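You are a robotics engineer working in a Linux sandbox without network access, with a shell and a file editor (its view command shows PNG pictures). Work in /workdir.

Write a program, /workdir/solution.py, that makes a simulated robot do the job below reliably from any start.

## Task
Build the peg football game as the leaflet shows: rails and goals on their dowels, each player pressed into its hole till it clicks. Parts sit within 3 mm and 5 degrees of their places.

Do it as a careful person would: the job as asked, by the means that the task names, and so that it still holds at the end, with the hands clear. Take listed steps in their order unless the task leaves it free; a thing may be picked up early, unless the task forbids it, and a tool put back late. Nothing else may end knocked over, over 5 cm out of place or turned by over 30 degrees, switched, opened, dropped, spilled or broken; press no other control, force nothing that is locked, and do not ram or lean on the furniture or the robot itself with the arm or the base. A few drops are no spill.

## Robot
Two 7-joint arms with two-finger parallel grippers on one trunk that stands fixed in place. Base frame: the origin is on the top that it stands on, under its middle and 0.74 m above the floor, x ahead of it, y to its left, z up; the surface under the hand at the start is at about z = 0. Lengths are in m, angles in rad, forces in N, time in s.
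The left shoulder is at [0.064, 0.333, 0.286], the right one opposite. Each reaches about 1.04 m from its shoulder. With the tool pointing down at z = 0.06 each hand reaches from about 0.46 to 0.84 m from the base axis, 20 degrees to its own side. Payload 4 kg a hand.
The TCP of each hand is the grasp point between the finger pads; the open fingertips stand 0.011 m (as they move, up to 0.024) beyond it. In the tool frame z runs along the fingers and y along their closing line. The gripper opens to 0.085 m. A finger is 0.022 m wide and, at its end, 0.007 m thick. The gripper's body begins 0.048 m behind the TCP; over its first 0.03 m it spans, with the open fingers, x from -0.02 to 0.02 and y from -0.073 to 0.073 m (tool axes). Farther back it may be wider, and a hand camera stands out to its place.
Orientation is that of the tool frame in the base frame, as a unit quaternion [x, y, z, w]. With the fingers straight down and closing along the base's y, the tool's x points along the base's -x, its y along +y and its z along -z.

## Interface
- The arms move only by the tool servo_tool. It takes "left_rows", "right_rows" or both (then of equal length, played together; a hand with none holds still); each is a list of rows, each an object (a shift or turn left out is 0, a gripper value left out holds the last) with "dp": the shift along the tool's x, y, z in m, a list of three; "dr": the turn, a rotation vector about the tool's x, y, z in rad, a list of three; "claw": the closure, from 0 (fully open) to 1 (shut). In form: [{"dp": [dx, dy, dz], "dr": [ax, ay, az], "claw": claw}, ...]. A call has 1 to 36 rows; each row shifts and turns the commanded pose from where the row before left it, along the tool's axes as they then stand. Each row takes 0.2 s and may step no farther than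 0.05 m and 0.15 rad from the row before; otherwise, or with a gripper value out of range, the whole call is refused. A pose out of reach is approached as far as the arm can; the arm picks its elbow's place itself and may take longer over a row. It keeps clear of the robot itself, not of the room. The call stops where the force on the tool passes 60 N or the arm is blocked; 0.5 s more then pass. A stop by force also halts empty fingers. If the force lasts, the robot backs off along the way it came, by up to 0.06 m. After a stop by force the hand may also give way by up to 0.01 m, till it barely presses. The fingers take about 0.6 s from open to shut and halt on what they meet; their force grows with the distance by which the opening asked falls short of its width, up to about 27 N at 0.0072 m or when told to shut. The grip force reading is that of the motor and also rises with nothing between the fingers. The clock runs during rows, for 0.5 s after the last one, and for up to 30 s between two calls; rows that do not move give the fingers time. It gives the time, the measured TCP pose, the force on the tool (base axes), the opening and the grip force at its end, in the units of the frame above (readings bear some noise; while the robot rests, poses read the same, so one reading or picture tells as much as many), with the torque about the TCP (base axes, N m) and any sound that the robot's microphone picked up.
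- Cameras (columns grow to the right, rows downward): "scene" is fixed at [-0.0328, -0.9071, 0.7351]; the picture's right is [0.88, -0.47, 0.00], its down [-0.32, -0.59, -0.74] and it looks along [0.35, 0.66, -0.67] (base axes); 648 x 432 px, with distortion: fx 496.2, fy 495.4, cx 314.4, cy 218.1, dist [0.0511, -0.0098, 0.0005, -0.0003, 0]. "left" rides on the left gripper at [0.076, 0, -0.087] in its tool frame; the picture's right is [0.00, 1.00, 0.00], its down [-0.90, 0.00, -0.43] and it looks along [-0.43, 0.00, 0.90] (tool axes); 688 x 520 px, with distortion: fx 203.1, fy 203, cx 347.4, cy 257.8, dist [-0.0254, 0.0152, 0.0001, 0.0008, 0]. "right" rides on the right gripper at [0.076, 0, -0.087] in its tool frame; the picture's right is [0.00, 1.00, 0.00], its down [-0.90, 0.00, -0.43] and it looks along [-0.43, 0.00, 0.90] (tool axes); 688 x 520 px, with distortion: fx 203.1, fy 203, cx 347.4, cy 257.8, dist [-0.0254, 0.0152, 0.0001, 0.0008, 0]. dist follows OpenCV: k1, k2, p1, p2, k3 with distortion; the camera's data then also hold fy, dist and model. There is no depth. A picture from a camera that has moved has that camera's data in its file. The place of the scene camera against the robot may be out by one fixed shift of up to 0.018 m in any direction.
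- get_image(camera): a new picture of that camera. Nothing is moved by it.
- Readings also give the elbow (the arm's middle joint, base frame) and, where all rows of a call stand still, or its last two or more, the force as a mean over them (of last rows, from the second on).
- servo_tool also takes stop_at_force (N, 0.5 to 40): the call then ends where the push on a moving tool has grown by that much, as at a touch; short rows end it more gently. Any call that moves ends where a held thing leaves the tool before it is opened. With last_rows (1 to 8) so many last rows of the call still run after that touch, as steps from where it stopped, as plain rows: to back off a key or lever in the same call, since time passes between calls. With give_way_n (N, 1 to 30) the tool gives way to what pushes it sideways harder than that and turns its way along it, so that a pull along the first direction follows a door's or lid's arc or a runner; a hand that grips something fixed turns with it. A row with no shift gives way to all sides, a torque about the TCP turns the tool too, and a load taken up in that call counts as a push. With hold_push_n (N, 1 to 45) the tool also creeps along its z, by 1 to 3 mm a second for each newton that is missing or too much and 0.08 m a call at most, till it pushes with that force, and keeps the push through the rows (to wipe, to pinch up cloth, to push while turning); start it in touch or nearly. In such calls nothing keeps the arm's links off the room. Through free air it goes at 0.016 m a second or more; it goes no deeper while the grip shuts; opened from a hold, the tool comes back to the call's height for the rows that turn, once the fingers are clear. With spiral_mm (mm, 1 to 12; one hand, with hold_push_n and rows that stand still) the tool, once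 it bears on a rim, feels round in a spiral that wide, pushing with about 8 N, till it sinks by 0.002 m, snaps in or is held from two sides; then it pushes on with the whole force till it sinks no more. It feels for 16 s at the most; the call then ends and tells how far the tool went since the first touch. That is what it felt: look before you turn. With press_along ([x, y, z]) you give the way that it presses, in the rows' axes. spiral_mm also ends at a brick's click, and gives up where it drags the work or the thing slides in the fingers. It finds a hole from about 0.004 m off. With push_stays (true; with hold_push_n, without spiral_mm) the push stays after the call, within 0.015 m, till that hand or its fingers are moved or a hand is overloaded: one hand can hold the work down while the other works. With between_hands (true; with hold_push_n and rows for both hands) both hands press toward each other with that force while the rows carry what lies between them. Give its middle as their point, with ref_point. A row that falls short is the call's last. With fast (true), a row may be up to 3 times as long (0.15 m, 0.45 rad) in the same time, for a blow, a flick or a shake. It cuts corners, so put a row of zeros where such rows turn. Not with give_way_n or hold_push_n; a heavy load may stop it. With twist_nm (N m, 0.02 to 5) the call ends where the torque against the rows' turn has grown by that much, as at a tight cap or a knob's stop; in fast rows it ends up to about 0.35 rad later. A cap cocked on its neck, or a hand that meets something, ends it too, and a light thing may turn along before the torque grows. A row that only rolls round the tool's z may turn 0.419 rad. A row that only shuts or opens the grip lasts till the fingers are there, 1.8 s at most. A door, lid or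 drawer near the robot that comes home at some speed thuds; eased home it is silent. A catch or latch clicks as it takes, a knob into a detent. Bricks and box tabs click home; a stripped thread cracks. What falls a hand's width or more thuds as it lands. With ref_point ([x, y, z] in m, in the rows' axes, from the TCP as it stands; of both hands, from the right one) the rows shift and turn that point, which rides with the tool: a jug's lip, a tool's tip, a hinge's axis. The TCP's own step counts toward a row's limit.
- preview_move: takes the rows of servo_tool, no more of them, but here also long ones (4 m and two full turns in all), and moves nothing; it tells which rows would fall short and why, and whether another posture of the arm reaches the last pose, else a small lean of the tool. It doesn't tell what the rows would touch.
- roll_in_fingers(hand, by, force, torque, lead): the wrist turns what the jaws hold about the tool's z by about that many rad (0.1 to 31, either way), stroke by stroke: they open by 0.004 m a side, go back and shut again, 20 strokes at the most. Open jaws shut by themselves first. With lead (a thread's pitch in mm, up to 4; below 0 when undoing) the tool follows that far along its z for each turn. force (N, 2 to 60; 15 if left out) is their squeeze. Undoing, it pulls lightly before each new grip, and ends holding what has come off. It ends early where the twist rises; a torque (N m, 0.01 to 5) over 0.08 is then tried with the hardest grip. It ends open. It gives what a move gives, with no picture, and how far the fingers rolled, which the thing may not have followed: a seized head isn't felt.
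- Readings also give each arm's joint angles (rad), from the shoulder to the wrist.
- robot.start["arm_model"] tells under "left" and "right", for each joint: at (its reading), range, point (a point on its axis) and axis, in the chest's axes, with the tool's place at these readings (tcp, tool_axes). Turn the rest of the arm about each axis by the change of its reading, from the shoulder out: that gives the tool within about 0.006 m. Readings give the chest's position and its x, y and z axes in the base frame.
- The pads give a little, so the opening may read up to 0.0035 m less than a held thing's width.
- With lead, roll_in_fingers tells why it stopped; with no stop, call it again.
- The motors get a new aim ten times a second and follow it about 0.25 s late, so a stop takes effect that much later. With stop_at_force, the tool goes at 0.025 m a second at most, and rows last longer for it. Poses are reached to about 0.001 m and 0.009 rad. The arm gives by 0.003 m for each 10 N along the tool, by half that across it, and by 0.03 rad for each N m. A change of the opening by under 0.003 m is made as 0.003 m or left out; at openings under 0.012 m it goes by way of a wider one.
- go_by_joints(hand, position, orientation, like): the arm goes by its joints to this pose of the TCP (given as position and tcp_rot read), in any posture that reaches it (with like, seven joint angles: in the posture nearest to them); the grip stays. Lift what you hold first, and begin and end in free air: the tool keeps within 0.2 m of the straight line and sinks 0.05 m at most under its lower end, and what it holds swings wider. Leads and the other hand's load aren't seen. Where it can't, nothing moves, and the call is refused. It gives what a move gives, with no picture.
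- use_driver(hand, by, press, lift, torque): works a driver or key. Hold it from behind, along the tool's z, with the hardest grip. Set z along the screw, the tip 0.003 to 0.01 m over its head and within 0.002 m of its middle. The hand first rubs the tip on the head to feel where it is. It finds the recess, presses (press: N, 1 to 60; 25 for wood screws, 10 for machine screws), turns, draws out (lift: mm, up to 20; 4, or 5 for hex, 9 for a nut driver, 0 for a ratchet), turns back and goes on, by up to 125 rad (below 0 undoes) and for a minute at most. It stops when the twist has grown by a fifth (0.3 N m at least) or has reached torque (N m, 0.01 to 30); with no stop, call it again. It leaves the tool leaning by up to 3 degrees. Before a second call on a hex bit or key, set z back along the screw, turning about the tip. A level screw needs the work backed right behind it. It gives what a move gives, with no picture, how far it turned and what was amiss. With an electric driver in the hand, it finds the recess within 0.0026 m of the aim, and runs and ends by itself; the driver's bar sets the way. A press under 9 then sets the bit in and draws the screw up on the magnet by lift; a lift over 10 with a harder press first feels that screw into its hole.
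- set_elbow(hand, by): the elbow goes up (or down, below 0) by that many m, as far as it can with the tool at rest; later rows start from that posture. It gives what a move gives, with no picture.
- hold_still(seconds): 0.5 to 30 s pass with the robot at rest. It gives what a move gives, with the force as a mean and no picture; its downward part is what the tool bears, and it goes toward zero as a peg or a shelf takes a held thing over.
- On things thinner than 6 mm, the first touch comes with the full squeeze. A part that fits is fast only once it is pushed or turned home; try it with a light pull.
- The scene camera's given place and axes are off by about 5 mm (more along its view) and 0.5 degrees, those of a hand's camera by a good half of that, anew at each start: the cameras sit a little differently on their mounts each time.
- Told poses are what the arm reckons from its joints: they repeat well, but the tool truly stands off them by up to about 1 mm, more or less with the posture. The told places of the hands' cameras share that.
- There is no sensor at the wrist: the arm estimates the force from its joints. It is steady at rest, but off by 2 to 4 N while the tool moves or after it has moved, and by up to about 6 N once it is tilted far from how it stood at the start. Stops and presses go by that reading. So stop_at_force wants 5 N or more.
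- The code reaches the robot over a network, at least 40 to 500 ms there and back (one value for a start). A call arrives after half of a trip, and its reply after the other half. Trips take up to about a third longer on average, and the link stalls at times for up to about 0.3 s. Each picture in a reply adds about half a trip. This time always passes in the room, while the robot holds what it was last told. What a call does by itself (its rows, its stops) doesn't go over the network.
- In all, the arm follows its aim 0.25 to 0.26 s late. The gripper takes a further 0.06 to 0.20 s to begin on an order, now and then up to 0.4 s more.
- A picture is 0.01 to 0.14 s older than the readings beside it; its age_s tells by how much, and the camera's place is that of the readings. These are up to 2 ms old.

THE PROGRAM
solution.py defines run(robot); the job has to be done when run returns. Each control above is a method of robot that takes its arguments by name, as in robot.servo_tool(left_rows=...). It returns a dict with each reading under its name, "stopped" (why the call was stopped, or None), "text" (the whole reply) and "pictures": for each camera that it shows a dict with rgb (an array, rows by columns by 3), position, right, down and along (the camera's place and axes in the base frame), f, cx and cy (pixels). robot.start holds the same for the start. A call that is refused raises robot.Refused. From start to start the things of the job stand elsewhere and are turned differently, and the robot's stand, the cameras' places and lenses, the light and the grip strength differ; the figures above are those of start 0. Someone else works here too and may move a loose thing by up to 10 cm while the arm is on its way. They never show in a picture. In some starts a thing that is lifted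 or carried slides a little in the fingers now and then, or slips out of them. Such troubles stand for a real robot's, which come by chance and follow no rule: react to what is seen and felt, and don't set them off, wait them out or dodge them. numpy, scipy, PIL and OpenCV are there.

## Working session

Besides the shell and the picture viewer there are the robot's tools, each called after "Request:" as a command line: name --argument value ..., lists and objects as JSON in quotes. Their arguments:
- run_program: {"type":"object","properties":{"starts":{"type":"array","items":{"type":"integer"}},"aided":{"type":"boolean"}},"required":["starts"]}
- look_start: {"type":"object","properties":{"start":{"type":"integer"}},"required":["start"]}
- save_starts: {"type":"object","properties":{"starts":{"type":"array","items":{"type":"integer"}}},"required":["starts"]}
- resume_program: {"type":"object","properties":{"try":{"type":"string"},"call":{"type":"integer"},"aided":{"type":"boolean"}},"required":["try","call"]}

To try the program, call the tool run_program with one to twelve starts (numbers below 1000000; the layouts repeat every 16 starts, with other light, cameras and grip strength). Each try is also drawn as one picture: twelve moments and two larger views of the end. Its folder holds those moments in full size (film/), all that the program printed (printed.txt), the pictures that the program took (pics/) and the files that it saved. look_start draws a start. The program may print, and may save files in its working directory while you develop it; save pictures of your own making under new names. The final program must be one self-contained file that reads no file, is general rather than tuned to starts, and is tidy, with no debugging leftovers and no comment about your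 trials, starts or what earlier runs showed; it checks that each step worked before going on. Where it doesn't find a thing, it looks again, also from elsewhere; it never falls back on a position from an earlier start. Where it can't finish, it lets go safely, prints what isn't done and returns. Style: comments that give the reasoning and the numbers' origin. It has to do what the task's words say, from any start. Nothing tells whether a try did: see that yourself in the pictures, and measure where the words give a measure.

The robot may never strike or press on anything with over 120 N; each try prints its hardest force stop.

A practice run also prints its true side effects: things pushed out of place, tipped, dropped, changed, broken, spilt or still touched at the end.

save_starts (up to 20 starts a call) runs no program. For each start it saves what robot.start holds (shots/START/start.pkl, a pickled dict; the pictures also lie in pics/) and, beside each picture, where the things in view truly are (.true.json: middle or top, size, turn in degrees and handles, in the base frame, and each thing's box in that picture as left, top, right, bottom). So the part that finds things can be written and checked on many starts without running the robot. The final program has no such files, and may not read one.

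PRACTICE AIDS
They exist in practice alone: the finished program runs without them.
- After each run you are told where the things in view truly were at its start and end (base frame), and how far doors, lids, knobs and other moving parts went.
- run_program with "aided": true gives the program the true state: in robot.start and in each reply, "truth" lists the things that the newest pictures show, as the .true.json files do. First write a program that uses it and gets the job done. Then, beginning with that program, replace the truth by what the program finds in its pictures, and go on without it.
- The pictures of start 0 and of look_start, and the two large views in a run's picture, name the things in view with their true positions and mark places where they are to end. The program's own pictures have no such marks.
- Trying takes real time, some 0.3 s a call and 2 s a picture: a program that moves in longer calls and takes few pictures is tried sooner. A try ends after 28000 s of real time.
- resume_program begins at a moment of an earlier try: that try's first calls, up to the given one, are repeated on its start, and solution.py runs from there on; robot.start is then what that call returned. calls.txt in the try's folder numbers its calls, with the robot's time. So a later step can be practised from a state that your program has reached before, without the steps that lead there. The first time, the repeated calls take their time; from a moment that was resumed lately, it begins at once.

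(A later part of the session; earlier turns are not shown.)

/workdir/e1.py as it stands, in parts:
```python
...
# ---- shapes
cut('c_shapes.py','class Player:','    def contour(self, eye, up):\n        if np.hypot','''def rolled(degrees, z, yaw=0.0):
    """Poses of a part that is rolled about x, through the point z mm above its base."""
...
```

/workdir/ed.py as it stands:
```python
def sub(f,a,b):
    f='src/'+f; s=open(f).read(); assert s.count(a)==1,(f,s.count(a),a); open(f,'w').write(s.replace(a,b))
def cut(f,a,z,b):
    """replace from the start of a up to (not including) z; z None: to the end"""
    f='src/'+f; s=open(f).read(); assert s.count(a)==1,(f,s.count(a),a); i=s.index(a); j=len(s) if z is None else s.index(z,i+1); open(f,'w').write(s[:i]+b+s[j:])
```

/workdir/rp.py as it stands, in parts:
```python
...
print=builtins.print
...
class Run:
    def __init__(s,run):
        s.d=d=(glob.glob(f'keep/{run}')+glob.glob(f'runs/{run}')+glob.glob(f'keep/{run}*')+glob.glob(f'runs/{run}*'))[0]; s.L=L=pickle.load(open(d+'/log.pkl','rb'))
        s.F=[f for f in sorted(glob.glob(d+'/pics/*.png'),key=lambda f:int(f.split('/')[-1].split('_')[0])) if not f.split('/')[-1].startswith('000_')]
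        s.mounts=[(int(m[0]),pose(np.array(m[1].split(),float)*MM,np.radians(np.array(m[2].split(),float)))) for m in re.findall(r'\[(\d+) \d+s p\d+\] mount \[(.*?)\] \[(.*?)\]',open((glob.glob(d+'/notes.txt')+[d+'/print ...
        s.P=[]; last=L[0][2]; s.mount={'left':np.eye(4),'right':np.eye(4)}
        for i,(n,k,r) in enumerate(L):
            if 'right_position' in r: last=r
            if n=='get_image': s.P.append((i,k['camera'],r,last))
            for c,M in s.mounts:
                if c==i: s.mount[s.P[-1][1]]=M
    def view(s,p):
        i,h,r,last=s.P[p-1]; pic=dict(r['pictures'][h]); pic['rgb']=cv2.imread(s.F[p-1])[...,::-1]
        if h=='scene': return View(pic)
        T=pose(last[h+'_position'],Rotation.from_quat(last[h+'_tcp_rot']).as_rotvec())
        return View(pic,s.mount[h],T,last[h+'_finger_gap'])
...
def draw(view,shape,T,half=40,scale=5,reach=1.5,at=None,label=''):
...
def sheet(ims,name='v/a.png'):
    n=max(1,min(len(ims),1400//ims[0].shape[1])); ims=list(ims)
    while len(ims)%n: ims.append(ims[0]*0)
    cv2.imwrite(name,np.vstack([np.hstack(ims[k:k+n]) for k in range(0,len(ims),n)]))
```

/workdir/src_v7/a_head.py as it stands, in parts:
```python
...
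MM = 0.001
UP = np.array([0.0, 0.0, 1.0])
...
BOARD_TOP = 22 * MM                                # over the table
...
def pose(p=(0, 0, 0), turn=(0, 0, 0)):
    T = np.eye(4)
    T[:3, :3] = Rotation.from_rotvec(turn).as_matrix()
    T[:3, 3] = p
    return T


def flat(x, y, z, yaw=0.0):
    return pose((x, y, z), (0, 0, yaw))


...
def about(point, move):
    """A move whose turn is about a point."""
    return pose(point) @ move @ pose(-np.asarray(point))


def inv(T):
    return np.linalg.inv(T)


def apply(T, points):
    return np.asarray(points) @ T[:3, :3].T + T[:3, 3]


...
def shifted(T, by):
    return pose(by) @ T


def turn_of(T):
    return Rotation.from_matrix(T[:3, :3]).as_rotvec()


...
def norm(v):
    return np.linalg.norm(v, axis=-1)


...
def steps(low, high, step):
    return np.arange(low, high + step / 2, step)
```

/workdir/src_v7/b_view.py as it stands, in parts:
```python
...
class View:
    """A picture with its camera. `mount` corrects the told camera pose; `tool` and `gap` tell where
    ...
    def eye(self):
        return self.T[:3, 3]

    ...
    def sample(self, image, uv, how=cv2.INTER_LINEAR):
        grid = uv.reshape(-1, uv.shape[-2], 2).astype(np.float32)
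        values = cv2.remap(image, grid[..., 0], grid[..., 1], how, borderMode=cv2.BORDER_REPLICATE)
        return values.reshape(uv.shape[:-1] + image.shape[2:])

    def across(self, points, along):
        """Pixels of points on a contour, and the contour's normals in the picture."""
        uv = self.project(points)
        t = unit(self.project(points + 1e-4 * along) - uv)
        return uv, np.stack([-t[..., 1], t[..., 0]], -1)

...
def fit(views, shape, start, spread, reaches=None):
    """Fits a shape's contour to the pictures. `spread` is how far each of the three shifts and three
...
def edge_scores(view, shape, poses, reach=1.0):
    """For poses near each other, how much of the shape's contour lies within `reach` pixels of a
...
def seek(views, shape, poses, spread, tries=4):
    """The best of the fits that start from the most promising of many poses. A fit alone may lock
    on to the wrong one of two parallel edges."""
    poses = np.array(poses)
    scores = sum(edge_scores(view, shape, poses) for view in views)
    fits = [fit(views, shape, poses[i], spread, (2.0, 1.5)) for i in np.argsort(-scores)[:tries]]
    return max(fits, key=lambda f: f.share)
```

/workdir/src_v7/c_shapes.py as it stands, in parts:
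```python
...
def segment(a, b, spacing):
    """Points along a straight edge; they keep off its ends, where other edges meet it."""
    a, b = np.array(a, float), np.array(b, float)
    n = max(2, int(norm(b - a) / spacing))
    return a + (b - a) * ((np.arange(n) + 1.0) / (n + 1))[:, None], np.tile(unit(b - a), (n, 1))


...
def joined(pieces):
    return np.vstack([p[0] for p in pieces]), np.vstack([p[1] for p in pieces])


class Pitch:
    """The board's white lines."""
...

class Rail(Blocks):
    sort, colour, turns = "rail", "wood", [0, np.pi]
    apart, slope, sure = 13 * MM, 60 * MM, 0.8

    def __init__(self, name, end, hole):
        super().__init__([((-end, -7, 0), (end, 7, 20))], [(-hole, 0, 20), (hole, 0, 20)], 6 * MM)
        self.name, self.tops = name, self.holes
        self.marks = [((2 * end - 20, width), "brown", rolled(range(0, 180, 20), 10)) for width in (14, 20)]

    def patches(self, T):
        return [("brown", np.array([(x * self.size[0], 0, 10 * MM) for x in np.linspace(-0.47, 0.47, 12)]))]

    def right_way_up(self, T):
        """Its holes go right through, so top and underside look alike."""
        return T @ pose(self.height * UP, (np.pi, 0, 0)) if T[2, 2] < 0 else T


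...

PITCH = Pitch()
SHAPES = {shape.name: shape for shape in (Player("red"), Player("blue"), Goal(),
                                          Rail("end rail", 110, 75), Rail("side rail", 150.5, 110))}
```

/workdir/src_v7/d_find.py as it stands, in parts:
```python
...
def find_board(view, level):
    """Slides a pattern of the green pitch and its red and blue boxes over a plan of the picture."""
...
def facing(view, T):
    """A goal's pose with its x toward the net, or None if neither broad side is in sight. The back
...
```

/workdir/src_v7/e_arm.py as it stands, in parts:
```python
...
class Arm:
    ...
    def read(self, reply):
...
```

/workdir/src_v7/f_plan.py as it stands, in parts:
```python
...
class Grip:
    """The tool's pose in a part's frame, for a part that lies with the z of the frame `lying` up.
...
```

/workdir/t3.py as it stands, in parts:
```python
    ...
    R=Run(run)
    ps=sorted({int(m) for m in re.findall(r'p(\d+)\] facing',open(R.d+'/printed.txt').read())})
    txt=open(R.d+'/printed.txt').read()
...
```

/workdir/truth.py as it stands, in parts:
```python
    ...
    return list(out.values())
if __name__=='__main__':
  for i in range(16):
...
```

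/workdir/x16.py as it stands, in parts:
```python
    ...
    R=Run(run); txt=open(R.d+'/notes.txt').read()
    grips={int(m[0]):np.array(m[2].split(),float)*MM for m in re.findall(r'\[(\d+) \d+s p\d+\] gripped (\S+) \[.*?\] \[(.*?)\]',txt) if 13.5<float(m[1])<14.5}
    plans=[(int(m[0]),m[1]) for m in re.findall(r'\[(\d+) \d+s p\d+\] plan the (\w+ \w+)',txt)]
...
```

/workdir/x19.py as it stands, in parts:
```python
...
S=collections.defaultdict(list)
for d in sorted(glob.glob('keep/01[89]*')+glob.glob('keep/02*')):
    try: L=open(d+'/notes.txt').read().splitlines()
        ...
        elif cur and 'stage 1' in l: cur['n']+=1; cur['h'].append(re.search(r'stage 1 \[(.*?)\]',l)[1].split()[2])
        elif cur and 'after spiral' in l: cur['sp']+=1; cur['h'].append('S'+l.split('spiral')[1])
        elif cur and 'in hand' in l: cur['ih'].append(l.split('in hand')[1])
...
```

```bash
cd /workdir && cat > x20.py <<'E'
exec(open('rp.py').read())
import os
def cases(kind):
    out=[]
    for d in sorted(glob.glob('keep/01[89]*')+glob.glob('keep/02*')):
        cur=None
        for l in open(d+'/notes.txt').read().splitlines():
            l=re.sub(' +',' ',l).replace('[ ','[')
            m=re.search(r'^\[(\d+).*plan the (.*?) at (\(.*?\)) mm on the board (\w+) .*grip \(\((.*?)\).*tilts \[(.*?)\] headings \[(.*?)\] to (\S*)',l)
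            if '] plan ' in l: cur=None
            if m and kind in m[2] and m[8]=='place':
                cur=dict(run=d[5:],call=int(m[1]),part=m[2],tilt=float(m[6].split()[1]),P=[],old=[],st=[]); out.append(cur)
            elif cur and '] gripped' in l: cur['off']=np.array(re.findall(r'\[(.*?)\]',l)[-1].split(),float)
            elif cur and '] in hand' in l: cur['P'].append(int(re.search(r' p(\d+)\]',l)[1])); cur['old'].append(l.split('in hand')[1])
            elif cur and ('] stage 1' in l or 'after spiral' in l): cur['st'].append(re.findall(r'\[(.*?)\]',l)[1])
            elif cur and '##' in l: cur=None
    return [c for c in out if c['P'] and 'off' in c]
def load(kind):
    f=f'cache/inhand_{kind}.pkl'
    if not os.path.exists(f):
        C=cases(kind); R=None
        for c in C:
            if R is None or not R.d.endswith(c['run']): R=Run(c['run'])
            c['V']=[]
            for p in c['P']:
                i,h,r,last=R.P[p-1]; v=R.view(p); c['V'].append((R.F[p-1],dict(r['pictures'][h]),R.mount[h],v.tool,v.gap))
        pickle.dump(C,open(f,'wb'))
    return pickle.load(open(f,'rb'))
def views(c):
    return [View(dict(pic,rgb=cv2.imread(f)[...,::-1]),M,T,g) for f,pic,M,T,g in c['V']]
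def held0(c):
    shape=SHAPES[c['part']]; lean=np.radians(c['tilt'])*(-1 if c['tilt'] in (10,20) or c['tilt']==30 and c['off'][0]<0 else 1)
    g=Grip((0,0,30),16,64,80,0,lean) if shape.sort=='goal' else Grip((0,0,13),9,15,30,0,lean)
    H=inv(g.tool); H[0,3],H[2,3]=c['off'][0]*MM,c['off'][2]*MM
    return shape,H
if __name__=='__main__':
    C=load('goal'); print(len(C)); ims=[]
    for c in C:
        if (c['run'],c['call']) in [('018_start53',390),('018_start62',463),('018_start63',384),('024_start99',371),('024_start101',396),('024_start103',339)]:
            shape,H=held0(c)
            for v in views(c)[:2]:
                T=v.tool@H; pads=apply(inv(H),(0,0,0.012)); res=[]
                for pitch in (-12,-9,-6,-3,0,3,6):
                    poses=[T@about(pads,pose(-s*UP,(0,np.radians(pitch),0))) for s in steps(-1,14,1)*MM]
                    b=seek([v],shape,poses,(0.4*MM,0.4*MM,3*MM,0.005,0.03,0.005),2); ch=inv(T)@b.T
                    res.append((b.share,b)); print(c['run'],pitch,(ch[:3,3]/MM).round(1),np.degrees(turn_of(ch))[1].round(1),round(b.share,2),b.count, edge_scores(v,shape,np.array(poses)).max().round(2),edge_scores(v,shape,b.T[None]).round(2))
                print()
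            ims.append(draw(v,shape,max(res,key=lambda r:r[0])[1].T,(100,70),3,label=c['run']))
    sheet(ims)
E
python3 x20.py
```

```text
90
018_start53 -12 [4.7 0.1 3. ] -13.1 0.48 103 0.38 [0.48]
018_start53 -9 [ 3.4  0.  -5.2] -10.1 0.48 120 0.43 [0.4]
018_start53 -6 [ 2.1 -0.  -5.7] -6.9 0.46 117 0.43 [0.43]
018_start53 -3 [ 0.8 -0.  -5.9] -4.6 0.56 116 0.45 [0.51]
018_start53 0 [-0.5  0.  -5.9] 0.8 0.75 117 0.6 [0.64]
018_start53 3 [-1.6 -0.1 -6.3] 1.6 0.96 113 0.6 [0.68]
018_start53 6 [-2.7 -0.  -6.1] 7.2 0.8 115 0.63 [0.7]

018_start53 -12 [  4.7  -0.1 -13.4] -12.4 0.45 124 0.42 [0.44]
018_start53 -9 [ 3.2  0.1 -4.2] -10.2 0.42 114 0.43 [0.45]
018_start53 -6 [ 1.9 -0.2 -4.7] -8.1 0.47 114 0.44 [0.49]
018_start53 -3 [ 1.   0.2 -9.7] -2.7 0.5 124 0.49 [0.49]
018_start53 0 [-0.6 -0.  -4.9] 0.7 0.66 113 0.63 [0.69]
018_start53 3 [-1.8 -0.2 -5.4] 1.4 0.93 111 0.67 [0.76]
018_start53 6 [-2.8 -0.1 -4.9] 7.3 0.76 110 0.74 [0.76]

018_start62 -12 [ 4.2 -0.1  0.8] -12.3 0.55 82 0.46 [0.45]
018_start62 -9 [ 3.1 -0.1  0.6] -9.2 0.6 80 0.48 [0.48]
018_start62 -6 [ 2.  -0.2  0.3] -6.6 0.66 80 0.52 [0.5]
018_start62 -3 [ 0.9 -0.2  0.7] -1.6 0.72 83 0.56 [0.55]
018_start62 0 [-0.1 -0.4  0.7] 0.8 0.82 82 0.59 [0.57]
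018_start62 3 [-1.1 -0.6  0.2] 1.5 0.88 93 0.58 [0.63]
018_start62 6 [-2.1 -0.3  1.4] 7.0 0.74 92 0.69 [0.7]

018_start62 -12 [ 4.3 -0.1  0.5] -11.3 0.57 82 0.48 [0.51]
018_start62 -9 [ 3.3 -0.1  0.4] -7.8 0.6 82 0.5 [0.51]
018_start62 -6 [ 2.2 -0.3  0.1] -6.1 0.66 82 0.51 [0.54]
018_start62 -3 [ 1.2 -0.6  0.7] -1.0 0.71 85 0.45 [0.62]
018_start62 0 [ 0.2 -0.6  0.4] 0.9 0.66 85 0.52 [0.6]
018_start62 3 [-1.1 -0.2 -0.2] 1.8 0.61 80 0.48 [0.52]
018_start62 6 [-2.1 -0.5  1.1] 7.3 0.58 91 0.55 [0.66]

018_start63 -12 [ 4.7 -0.1 -8.8] -12.3 0.56 82 0.46 [0.46]
018_start63 -9 [ 3.5 -0.1 -8.2] -8.4 0.56 80 0.45 [0.48]
018_start63 -6 [ 2.3 -0.3 -6.7] -3.5 0.87 77 0.46 [0.54]
018_start63 -3 [ 1.4 -0.2 -6.1] -1.1 0.81 77 0.48 [0.56]
018_start63 0 [ 0.3 -0.1 -5. ] 2.7 0.72 80 0.43 [0.63]
018_start63 3 [-1.   0.1 -4.9] 4.7 0.73 71 0.49 [0.66]
018_start63 6 [-2.2  0.2 -5.3] 6.1 0.71 66 0.6 [0.63]

018_start63 -12 [ 4.3 -0.  -9. ] -12.0 0.48 82 0.49 [0.47]
018_start63 -9 [ 3.1 -0.1 -8.9] -9.1 0.63 81 0.55 [0.54]
018_start63 -6 [ 2.3 -0.  -6.7] -3.7 0.92 76 0.58 [0.68]
018_start63 -3 [ 1.6 -0.1 -6.8] -2.7 0.89 76 0.63 [0.66]
018_start63 0 [ 1.1 -0.1 -4.6] 2.0 0.81 79 0.47 [0.81]
018_start63 3 [-0.6  0.  -4.4] 4.3 0.67 72 0.58 [0.73]
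018_start63 6 [-2.2  0.  -5.2] 5.9 0.75 67 0.65 [0.69]

024_start101 -12 [ 4.4  0.  -4. ] -13.4 0.46 114 0.36 [0.37]
024_start101 -9 [ 3.2 -0.  -4.5] -10.0 0.43 112 0.37 [0.38]
024_start101 -6 [ 2.  -0.1 -4.9] -7.1 0.45 110 0.4 [0.43]
024_start101 -3 [ 0.8 -0.1 -4.7] -0.0 0.58 114 0.46 [0.57]
024_start101 0 [-0.4 -0.2 -5.1] 0.9 0.73 110 0.61 [0.64]
024_start101 3 [-1.5 -0.3 -5.5] 1.6 0.94 104 0.58 [0.65]
024_start101 6 [-2.5 -0.3 -4.8] 7.9 0.8 106 0.65 [0.68]

024_start101 -12 [ 4.3  0.  -4.2] -12.5 0.46 114 0.48 [0.49]
024_start101 -9 [ 3.   0.  -4.6] -10.0 0.5 110 0.51 [0.53]
024_start101 -6 [ 2. -0. -5.] -6.5 0.51 112 0.57 [0.58]
024_start101 -3 [ 0.8  0.  -4.8] -0.1 0.76 114 0.62 [0.74]
024_start101 0 [-0.3 -0.  -5.1] 1.1 0.95 112 0.72 [0.75]
024_start101 3 [-1.3 -0.1 -5.4] 1.9 0.96 105 0.69 [0.72]
024_start101 6 [-2.  -0.  -4.8] 7.8 0.8 108 0.76 [0.73]

024_start103 -12 [ 4.6 -0.1 -3.4] -12.9 0.46 61 0.48 [0.5]
024_start103 -9 [ 3.6  0.  -0.1] -7.4 0.7 54 0.51 [0.57]
024_start103 -6 [ 2.3 -0.  -0.1] -5.1 0.79 58 0.58 [0.63]
024_start103 -3 [ 1.1 -0.  -0.2] -3.1 0.75 57 0.65 [0.65]
024_start103 0 [-0.  -0.  -0.4] -1.4 0.86 58 0.61 [0.62]
024_start103 3 [-1.2 -0.   0.6] 1.4 0.88 59 0.48 [0.59]
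024_start103 6 [-2.3 -0.   2.4] 4.8 0.48 62 0.33 [0.52]

024_start103 -12 [ 4.7 -0.  -2. ] -11.2 0.44 61 0.54 [0.54]
024_start103 -9 [ 3.6 -0.1 -2. ] -9.0 0.55 56 0.58 [0.54]
024_start103 -6 [ 2.3 -0.1  0.1] -4.7 0.66 58 0.57 [0.6]
024_start103 -3 [1.  0.  0.4] -2.2 0.66 58 0.68 [0.66]
024_start103 0 [-0.2  0.1  0.5] -0.1 0.86 59 0.7 [0.69]
024_start103 3 [-1.2 -0.   0.4] 1.5 0.87 60 0.59 [0.68]
024_start103 6 [-2.5 -0.   3.5] 6.0 0.52 60 0.39 [0.56]

024_start99 -12 [  4.5  -0.1 -13.2] -12.5 0.56 87 0.54 [0.52]
024_start99 -9 [  3.4  -0.1 -11.2] -10.0 0.54 81 0.53 [0.53]
024_start99 -6 [ 2.2  0.  -3.7] -4.1 0.57 74 0.47 [0.49]
024_start99 -3 [ 1.1 -0.  -4.3] -2.9 0.56 66 0.49 [0.44]
024_start99 0 [-0.1 -0.1  2.4] 2.2 0.75 68 0.6 [0.75]
024_start99 3 [-1.1 -0.1  2.4] 3.7 0.8 61 0.7 [0.74]
024_start99 6 [ -2.3  -0.1 -10. ] 5.6 0.43 74 0.5 [0.5]

024_start99 -12 [ 4.2 -0.1 -1.2] -12.0 0.62 73 0.53 [0.56]
024_start99 -9 [ 3.3 -0.1 -0.9] -9.3 0.6 65 0.55 [0.55]
024_start99 -6 [ 2.3 -0.   0.9] -4.2 0.65 69 0.58 [0.65]
024_start99 -3 [1.  0.1 0.5] -2.6 0.74 65 0.65 [0.73]
024_start99 0 [0.1 0.  3.1] 2.4 0.74 70 0.66 [0.92]
024_start99 3 [-0.9 -0.1  3. ] 3.9 0.81 62 0.83 [0.91]
024_start99 6 [-2.3 -0.1 -9.3] 5.9 0.57 77 0.53 [0.54]
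```

View /workdir/v/a.png

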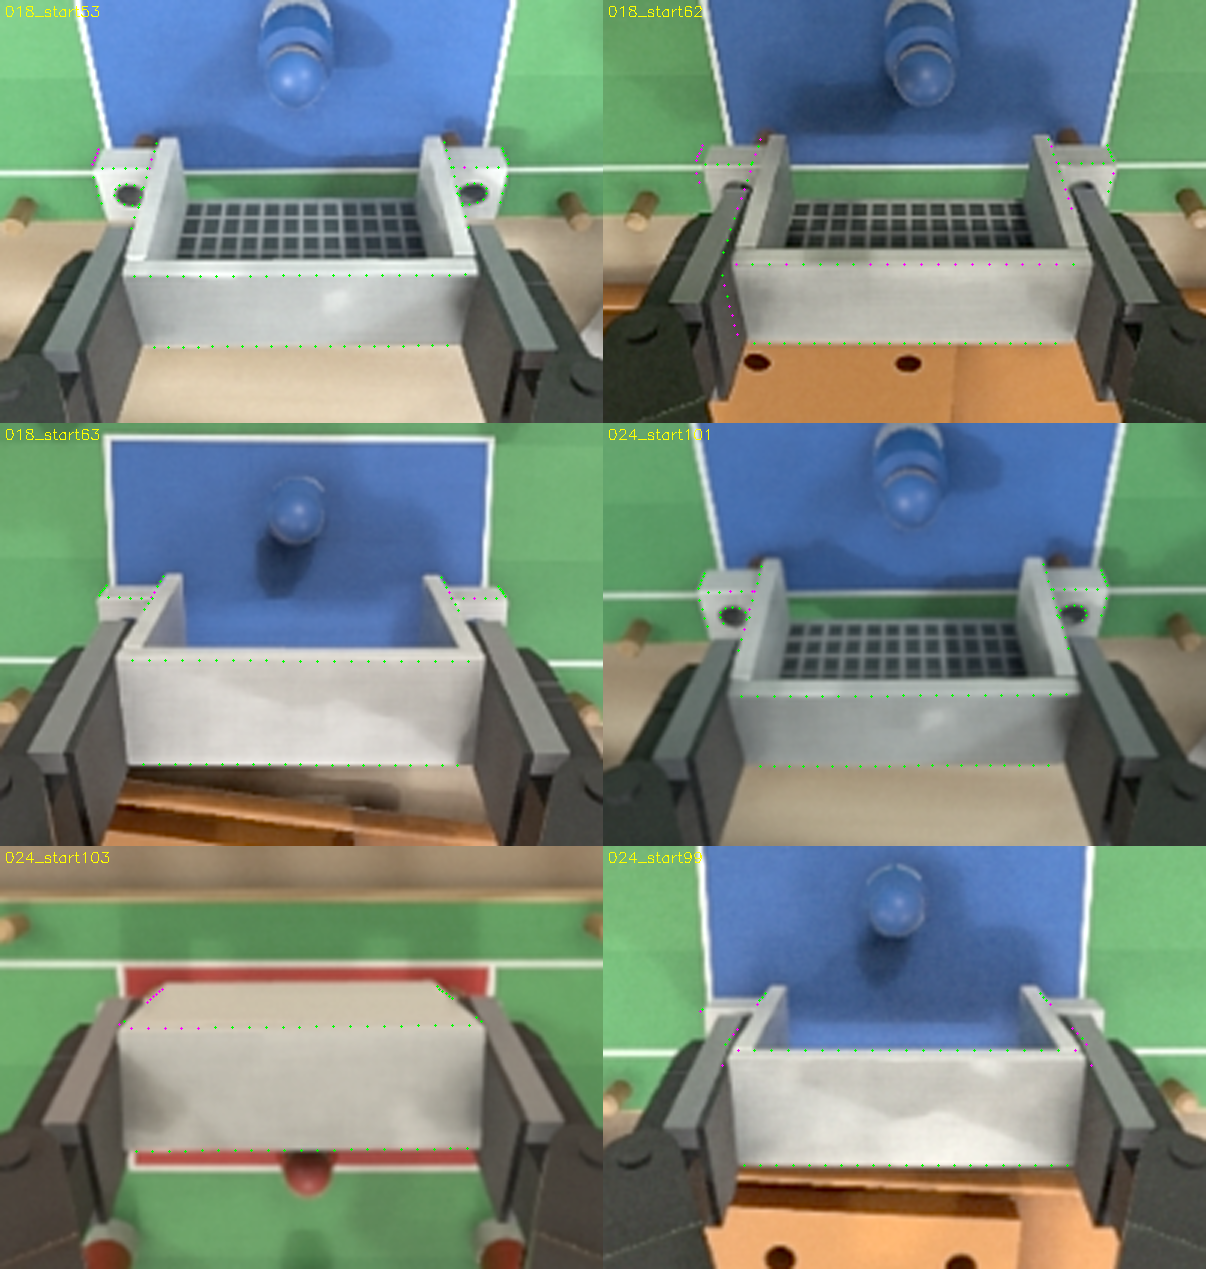

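```bash
cd /workdir && cat > x21.py <<'E'
__name__='x'; exec(open('x20.py').read())
C=load('goal'); A=collections.defaultdict(list)
for c in C:
    if c['tilt'] not in (15,22,8): continue
    shape,H=held0(c)
    for v in views(c)[:2]:
        T=v.tool@H; b=fit([v],shape,T,(MM,0.4*MM,0.3*MM,0.005,0.02,0.005),(2,1.5))
        if b.share<0.92: continue
        T=b.T; F=facing(v,T)
        if F is None: continue
        mouth=F[:3,0]@T[:3,0]<0
        def scan(name,f,vals):
            sc=[]
            for x in vals:
                p,a=segment(*np.array(f(x))*MM,1*MM); uv,n=v.across(apply(T,p),a@T[:3,:3].T)
                sc.append(norm(v.sample(v.rgb,uv+0.6*n,cv2.INTER_CUBIC)-v.sample(v.rgb,uv-0.6*n,cv2.INTER_CUBIC)).mean())
            A[name].append((vals[np.argmax(sc)],max(sc)))
        if mouth:
            scan('bar',lambda z:((11,-25,z),(11,25,z)),steps(33,38,0.1))
            for s in (-1,1):
                scan('post',lambda y:((11,s*y,5),(11,s*y,30)),steps(25,30.5,0.1))
                scan('foot',lambda z:((11,s*28.5,z),(11,s*31.5,z)),steps(-4,4,0.1))
        else: scan('back',lambda z:((11,-25,z),(11,25,z)),steps(-4,4,0.1))
        for s in (-1,1): scan('tab',lambda z:((8,s*36,z),(8,s*45,z)),steps(-4,4,0.1))
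for k,v in A.items(): v=np.array(v); print(k,len(v),np.percentile(v[:,0],[10,25,50,75,90]),np.median(v[:,1]))
E
python3 x21.py
```

```text
bar 28 [36.1  36.2  36.3  36.43 36.63] 111.41537857055664
post 56 [28.  28.1 28.2 28.3 28.3] 55.595394134521484
foot 56 [-0.3  -0.2   0.    0.3   0.55] 78.40250396728516
tab 64 [-0.37  0.    0.25  0.4   0.6 ] 60.79576873779297
back 4 [-0.37 -0.32 -0.25 -0.2  -0.2 ] 90.91783142089844
```

```bash
cd /workdir && python3 - <<'E'
from ed import *
sub('c_shapes.py','''class Rail(Blocks):
''','''class HeldGoal(Goal):
    """A goal in the air, known to have its mouth toward -x: its lower edges show, and so does the frame
    of the mouth, 4 mm thick. Without that, a fit may take the crossbar's lower edge for the roof's."""

    def contour(self, eye, up):
        x = np.sign(eye[0])
        edges = [((8 * x, 32 * y, 0), (8 * x, 46 * y, 0)) for y in (-1, 1)]
        if x > 0:
            edges += [((11, -32, 0), (11, 32, 0))]
        else:
            edges += [((-11, -28, 36), (-11, 28, 36))]
            edges += [((-11, 28 * y, 0), end) for y in (-1, 1) for end in ((-11, 28 * y, 36), (-11, 32 * y, 0))]
        return joined([super().contour(eye, up)] + [segment(*np.array(edge) * MM, 3 * MM) for edge in edges])


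class Rail(Blocks):
''')
sub('c_shapes.py','PITCH = Pitch()\n','PITCH, HELD_GOAL = Pitch(), HeldGoal()\n')
E
cat > x22.py <<'E'
__name__='x'; exec(open('x20.py').read())
C=load('goal'); ims=[]; allr=[]
def est(view,shape,T,H,tries=4):
    pads = apply(inv(H), (0, 0, 0.012))
    poses = [T @ about(pads, pose(-slide * UP, (0, pitch, 0))) for slide in steps(-1, 14, 1) * MM for pitch in np.radians(steps(-12, 12, PS))]
    best = seek([view], shape, poses, (0.4 * MM, 0.4 * MM, 3 * MM, 0.005, 0.03, 0.005),tries)
    if abs(best.T[2, 3] - T[2, 3]) < 1.3 * MM:
        level = shifted(best.T, (T[2, 3] - best.T[2, 3]) * UP)
        best = fit([view], shape, level, (MM, 0.4 * MM, 0.3 * MM, 0.005, 0.02, 0.005), (2, 1.5))
    return best
PS=float(sys.argv[1]); TR=int(sys.argv[2])
for c in C:
    shape,H=held0(c); V=views(c)[:2]
    # which way round: the net points away from the board's middle
    if 'flip' not in c:
        board=find_board(V[0],BOARD_TOP); T=V[0].tool@H
        c['flip']=None if board is None else bool(T[:3,0]@(T[:3,3]-board[:3,3])<0)
    if c['flip'] is None: print('no board',c['run']); continue
    if c['flip']: H=H@flat(0,0,0,np.pi)
    H0=H; row=[]
    for v in V:
        b=est(v,HELD_GOAL,v.tool@H,H,TR); H=inv(v.tool)@b.T if b.share>0.6 else H; ch=inv(H0)@inv(v.tool)@b.T
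        row.append([*(ch[:3,3]/MM).round(1),np.degrees(turn_of(ch))[1].round(1),round(b.share,2),b.count])
    r=np.array(row); allr.append(r[[0,-1]])
    if np.abs(r[:,0]).max()>0.9 or np.abs(r[:,3]).max()>2 or r[:,4].min()<0.75 or len(c['st'])>1:
        print(c['run'],c['call'],c['tilt'],c['flip'],row,c['st']); ims.append(draw(v,HELD_GOAL,b.T,(75,55),3,label=c['run']))
pickle.dump(C,open('cache/inhand_goal.pkl','wb'))
a=np.array(allr); print('sd',a.std(0).round(2),'mean',a.mean(0).round(2),'diff',(a[:,0]-a[:,1]).std(0).round(2))
sheet(ims[:12])
E
time python3 x22.py 3 4
```

```text
018_start53 390 15.0 True [[1.7, 0.1, -6.2, -1.5, 0.98, 167], [2.8, 0.2, -6.0, -1.4, 0.96, 161]] ['0.6 1.07 12.31', '0.17 0.52 0.18']
018_start59 404 0.0 True [[1.7, 0.3, 0.1, -3.0, 0.74, 118], [0.3, 0.1, 0.0, 0.7, 0.98, 125]] ['0.31 0.37 0.18']
018_start62 463 8.0 True [[0.5, 0.8, 0.0, 0.6, 0.9, 146], [0.2, 1.8, -0.1, 0.0, 0.91, 147]] ['-0.47 0.2 11.6 ', '0.02 0.13 12.69', '0.62 -1.87 2.19']
018_start63 384 10.0 True [[-0.6, 0.0, -6.4, 0.0, 0.6, 129], [-1.9, 0.1, -6.5, 2.7, 0.94, 130]] ['0.14 0.11 12.05', '-0.26 0.14 10. ', '-1.06 2.94 -0.2 ']
019_start66 427 22.0 True [[-0.6, 0.4, 0.5, 0.6, 0.95, 157], [0.0, 0.1, 0.8, 0.1, 0.93, 156]] ['0.38 0.44 9.79', '0.38 0.74 10. ', '2.68 3.54 -0.2 ']
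019_start69 477 15.0 True [[-0.5, 0.1, 0.3, 1.1, 0.94, 144], [-1.3, 0.5, 0.4, 1.4, 0.95, 158]] ['-0.97 -0.45 -0.07']
019_start71 469 20.0 False [[-0.1, -0.3, 0.0, -0.0, 0.86, 80], [2.1, -0.2, 0.0, -3.8, 0.69, 80]] ['0.26 -0.29 -0.12']
023_start76 532 8.0 True [[1.1, -0.8, -1.5, -0.7, 0.95, 145], [0.6, -0.5, -1.8, -0.2, 0.95, 146]] ['0.84 0.34 0.28']
023_start91 440 0.0 True [[1.2, -0.3, -0.0, -3.2, 0.72, 131], [0.2, -0.0, 0.1, 0.2, 0.84, 126]] ['0.82 0.18 2.99']
024_start101 396 15.0 True [[1.6, 0.4, -5.4, -1.7, 0.97, 157], [1.2, 0.1, -5.4, -1.7, 0.95, 159]] []
024_start98 386 15.0 True [[1.6, 0.1, -2.6, -1.5, 0.96, 148], [2.6, 0.0, -8.0, -2.8, 0.98, 165]] ['0.67 0.09 0.09']
024_start99 371 10.0 True [[0.5, 0.6, -0.0, 0.5, 0.78, 118], [0.5, 0.3, -0.0, 0.7, 0.93, 107]] ['0.22 -0.05 10.41', '0.03 -0.2 13. ', '-0.07 -2.5 2.7 ']
sd [[ 0.55  0.36  1.47  0.82  0.07 23.66]
 [ 0.64  0.39  1.71  0.83  0.05 23.1 ]] mean [[  0.04   0.02  -0.38   0.28   0.91 124.52]
 [  0.07   0.    -0.44   0.41   0.93 125.29]] diff [0.5  0.3  0.7  0.81 0.07 7.38]
real	0m59.244s
user	0m58.957s
sys	0m0.306s
```

```bash
cd /workdir && time python3 x22.py 1.5 4 | cut -c1-220; python3 x22.py 3 10 | cut -c1-220;  python3 x22.py 1.5 12 | cut -c1-220
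```

```text
018_start53 390 15.0 True [[1.7, 0.1, -6.2, -1.5, 0.98, 167], [2.8, 0.2, -6.0, -1.4, 0.96, 161]] ['0.6 1.07 12.31', '0.17 0.52 0.18']
018_start59 404 0.0 True [[1.7, 0.3, 0.1, -3.0, 0.74, 118], [0.3, 0.1, 0.0, 0.6, 0.98, 122]] ['0.31 0.37 0.18']
018_start62 463 8.0 True [[0.5, 0.8, 0.0, 0.6, 0.9, 146], [0.3, 1.8, -0.1, -0.2, 0.92, 147]] ['-0.47 0.2 11.6 ', '0.02 0.13 12.69', '0.62 -1.87 2.19']
018_start63 384 10.0 True [[1.0, 0.0, -4.7, -4.8, 0.56, 125], [-1.8, 0.1, -6.3, 2.4, 0.94, 130]] ['0.14 0.11 12.05', '-0.26 0.14 10. ', '-1.06 2.94 -0.2 ']
019_start66 427 22.0 True [[-0.7, 0.4, 0.5, 0.8, 0.92, 159], [-0.1, 0.1, 0.8, 0.2, 0.92, 156]] ['0.38 0.44 9.79', '0.38 0.74 10. ', '2.68 3.54 -0.2 ']
019_start69 477 15.0 True [[-0.5, 0.1, 0.3, 1.1, 0.94, 144], [-1.3, 0.5, 0.4, 1.4, 0.95, 158]] ['-0.97 -0.45 -0.07']
019_start71 469 20.0 False [[-0.1, -0.3, 0.0, 0.0, 0.84, 80], [2.1, -0.2, 0.0, -3.8, 0.69, 80]] ['0.26 -0.29 -0.12']
023_start76 557 8.0 True [[1.0, -0.0, 0.1, 0.3, 0.92, 134], [0.6, -0.1, 0.1, 0.4, 0.92, 134]] ['-0.03 -0.16 -0.24']
024_start101 396 15.0 True [[1.1, 0.3, -5.3, -1.3, 0.87, 160], [1.0, 0.1, -5.3, -1.6, 0.96, 160]] []
024_start98 386 15.0 True [[1.6, 0.1, -2.6, -1.5, 0.96, 148], [2.3, 0.0, -7.9, -2.6, 0.98, 165]] ['0.67 0.09 0.09']
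024_start99 371 10.0 True [[0.5, 0.6, -0.0, 0.5, 0.78, 118], [0.4, 0.3, -0.0, 0.8, 0.93, 107]] ['0.22 -0.05 10.41', '0.03 -0.2 13. ', '-0.07 -2.5 2.7 ']
sd [[ 0.51  0.36  1.4   0.87  0.07 23.89]
 [ 0.62  0.39  1.68  0.82  0.05 23.16]] mean [[  0.05   0.03  -0.35   0.29   0.91 124.32]
 [  0.06   0.    -0.45   0.4    0.93 125.11]] diff [0.54 0.3  0.74 0.99 0.07 7.37]
018_start53 390 15.0 True [[1.7, 0.1, -6.2, -1.5, 0.98, 167], [2.8, 0.2, -6.0, -1.4, 0.96, 161]] ['0.6 1.07 12.31', '0.17 0.52 0.18']
018_start59 404 0.0 True [[1.7, 0.3, 0.1, -3.0, 0.74, 118], [0.3, 0.1, 0.0, 0.7, 0.98, 125]] ['0.31 0.37 0.18']
018_start62 463 8.0 True [[0.5, 0.8, 0.0, 0.6, 0.9, 146], [0.2, 1.8, -0.1, 0.0, 0.91, 147]] ['-0.47 0.2 11.6 ', '0.02 0.13 12.69', '0.62 -1.87 2.19']
018_start63 384 10.0 True [[-1.7, 0.3, -6.1, 1.5, 0.85, 131], [-1.9, 0.1, -6.1, 2.5, 0.95, 130]] ['0.14 0.11 12.05', '-0.26 0.14 10. ', '-1.06 2.94 -0.2 ']
019_start66 427 22.0 True [[-0.8, 0.4, 0.5, 1.0, 0.92, 161], [0.0, 0.1, 0.8, 0.1, 0.93, 156]] ['0.38 0.44 9.79', '0.38 0.74 10. ', '2.68 3.54 -0.2 ']
019_start69 477 15.0 True [[-0.5, 0.1, 0.3, 1.1, 0.94, 144], [-1.3, 0.5, 0.4, 1.4, 0.95, 158]] ['-0.97 -0.45 -0.07']
019_start71 469 20.0 False [[-0.1, -0.3, 0.0, -0.1, 0.86, 80], [2.1, -0.2, 0.0, -3.8, 0.69, 80]] ['0.26 -0.29 -0.12']
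023_start76 532 8.0 True [[1.1, -0.8, -1.5, -0.7, 0.95, 145], [0.6, -0.5, -1.8, -0.2, 0.95, 146]] ['0.84 0.34 0.28']
023_start91 440 0.0 True [[1.2, -0.3, -0.0, -3.2, 0.72, 131], [0.2, -0.0, 0.1, 0.2, 0.84, 126]] ['0.82 0.18 2.99']
024_start101 396 15.0 True [[1.6, 0.4, -5.4, -1.7, 0.97, 157], [1.2, 0.1, -5.4, -1.7, 0.95, 159]] []
024_start98 386 15.0 True [[1.6, 0.1, -2.6, -1.5, 0.96, 148], [2.6, 0.0, -8.0, -2.8, 0.98, 165]] ['0.67 0.09 0.09']
024_start99 371 10.0 True [[0.5, 0.6, -0.0, 0.5, 0.78, 118], [0.5, 0.3, -0.0, 0.7, 0.93, 107]] ['0.22 -0.05 10.41', '0.03 -0.2 13. ', '-0.07 -2.5 2.7 ']
sd [[ 0.59  0.36  1.46  0.83  0.06 23.73]
 [ 0.64  0.39  1.7   0.84  0.05 23.11]] mean [[  0.04   0.03  -0.38   0.3    0.91 124.47]
 [  0.09   0.    -0.44   0.36   0.93 125.18]] diff [0.51 0.3  0.7  0.78 0.06 7.36]
018_start53 390 15.0 True [[1.7, 0.1, -6.2, -1.5, 0.98, 167], [2.9, 0.2, -6.0, -1.5, 0.96, 161]] ['0.6 1.07 12.31', '0.17 0.52 0.18']
018_start59 404 0.0 True [[1.7, 0.3, 0.1, -3.0, 0.74, 118], [0.3, 0.1, 0.0, 0.7, 0.98, 125]] ['0.31 0.37 0.18']
018_start62 463 8.0 True [[0.4, 0.8, 0.0, 0.8, 0.91, 146], [0.3, 1.8, -0.1, -0.2, 0.92, 147]] ['-0.47 0.2 11.6 ', '0.02 0.13 12.69', '0.62 -1.87 2.19']
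018_start63 384 10.0 True [[-1.7, 0.3, -6.1, 1.5, 0.85, 131], [-2.0, 0.1, -6.1, 2.6, 0.95, 130]] ['0.14 0.11 12.05', '-0.26 0.14 10. ', '-1.06 2.94 -0.2 ']
019_start66 427 22.0 True [[-0.7, 0.4, 0.5, 0.8, 0.92, 159], [-0.1, 0.1, 0.8, 0.2, 0.94, 156]] ['0.38 0.44 9.79', '0.38 0.74 10. ', '2.68 3.54 -0.2 ']
019_start69 477 15.0 True [[-0.5, 0.1, 0.3, 1.1, 0.94, 144], [-1.3, 0.5, 0.4, 1.4, 0.95, 158]] ['-0.97 -0.45 -0.07']
019_start71 469 20.0 False [[-0.1, -0.3, 0.0, 0.0, 0.84, 80], [2.2, -0.3, 0.0, -4.0, 0.7, 79]] ['0.26 -0.29 -0.12']
023_start76 532 8.0 True [[1.1, -0.8, -1.5, -0.7, 0.95, 145], [0.7, -0.5, -1.8, -0.4, 0.93, 146]] ['0.84 0.34 0.28']
023_start76 557 8.0 True [[1.0, -0.0, 0.1, 0.3, 0.92, 134], [0.6, -0.1, 0.1, 0.4, 0.92, 134]] ['-0.03 -0.16 -0.24']
024_start101 396 15.0 True [[1.6, 0.4, -5.4, -1.7, 0.97, 157], [1.1, 0.1, -5.4, -1.6, 0.96, 160]] []
024_start98 386 15.0 True [[1.6, 0.1, -2.6, -1.5, 0.96, 148], [2.3, 0.0, -7.9, -2.6, 0.98, 165]] ['0.67 0.09 0.09']
024_start99 371 10.0 True [[0.5, 0.6, -0.0, 0.5, 0.78, 118], [0.4, 0.3, -0.0, 0.8, 0.93, 107]] ['0.22 -0.05 10.41', '0.03 -0.2 13. ', '-0.07 -2.5 2.7 ']
sd [[ 0.56  0.36  1.47  0.72  0.06 23.89]
 [ 0.64  0.39  1.68  0.84  0.05 23.19]] mean [[  0.03   0.03  -0.37   0.35   0.91 124.39]
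 [  0.06   0.    -0.45   0.39   0.93 125.11]] diff [0.47 0.3  0.74 0.68 0.06 7.3 ]
real	0m9.640s
user	0m9.622s
sys	0m0.149s
```

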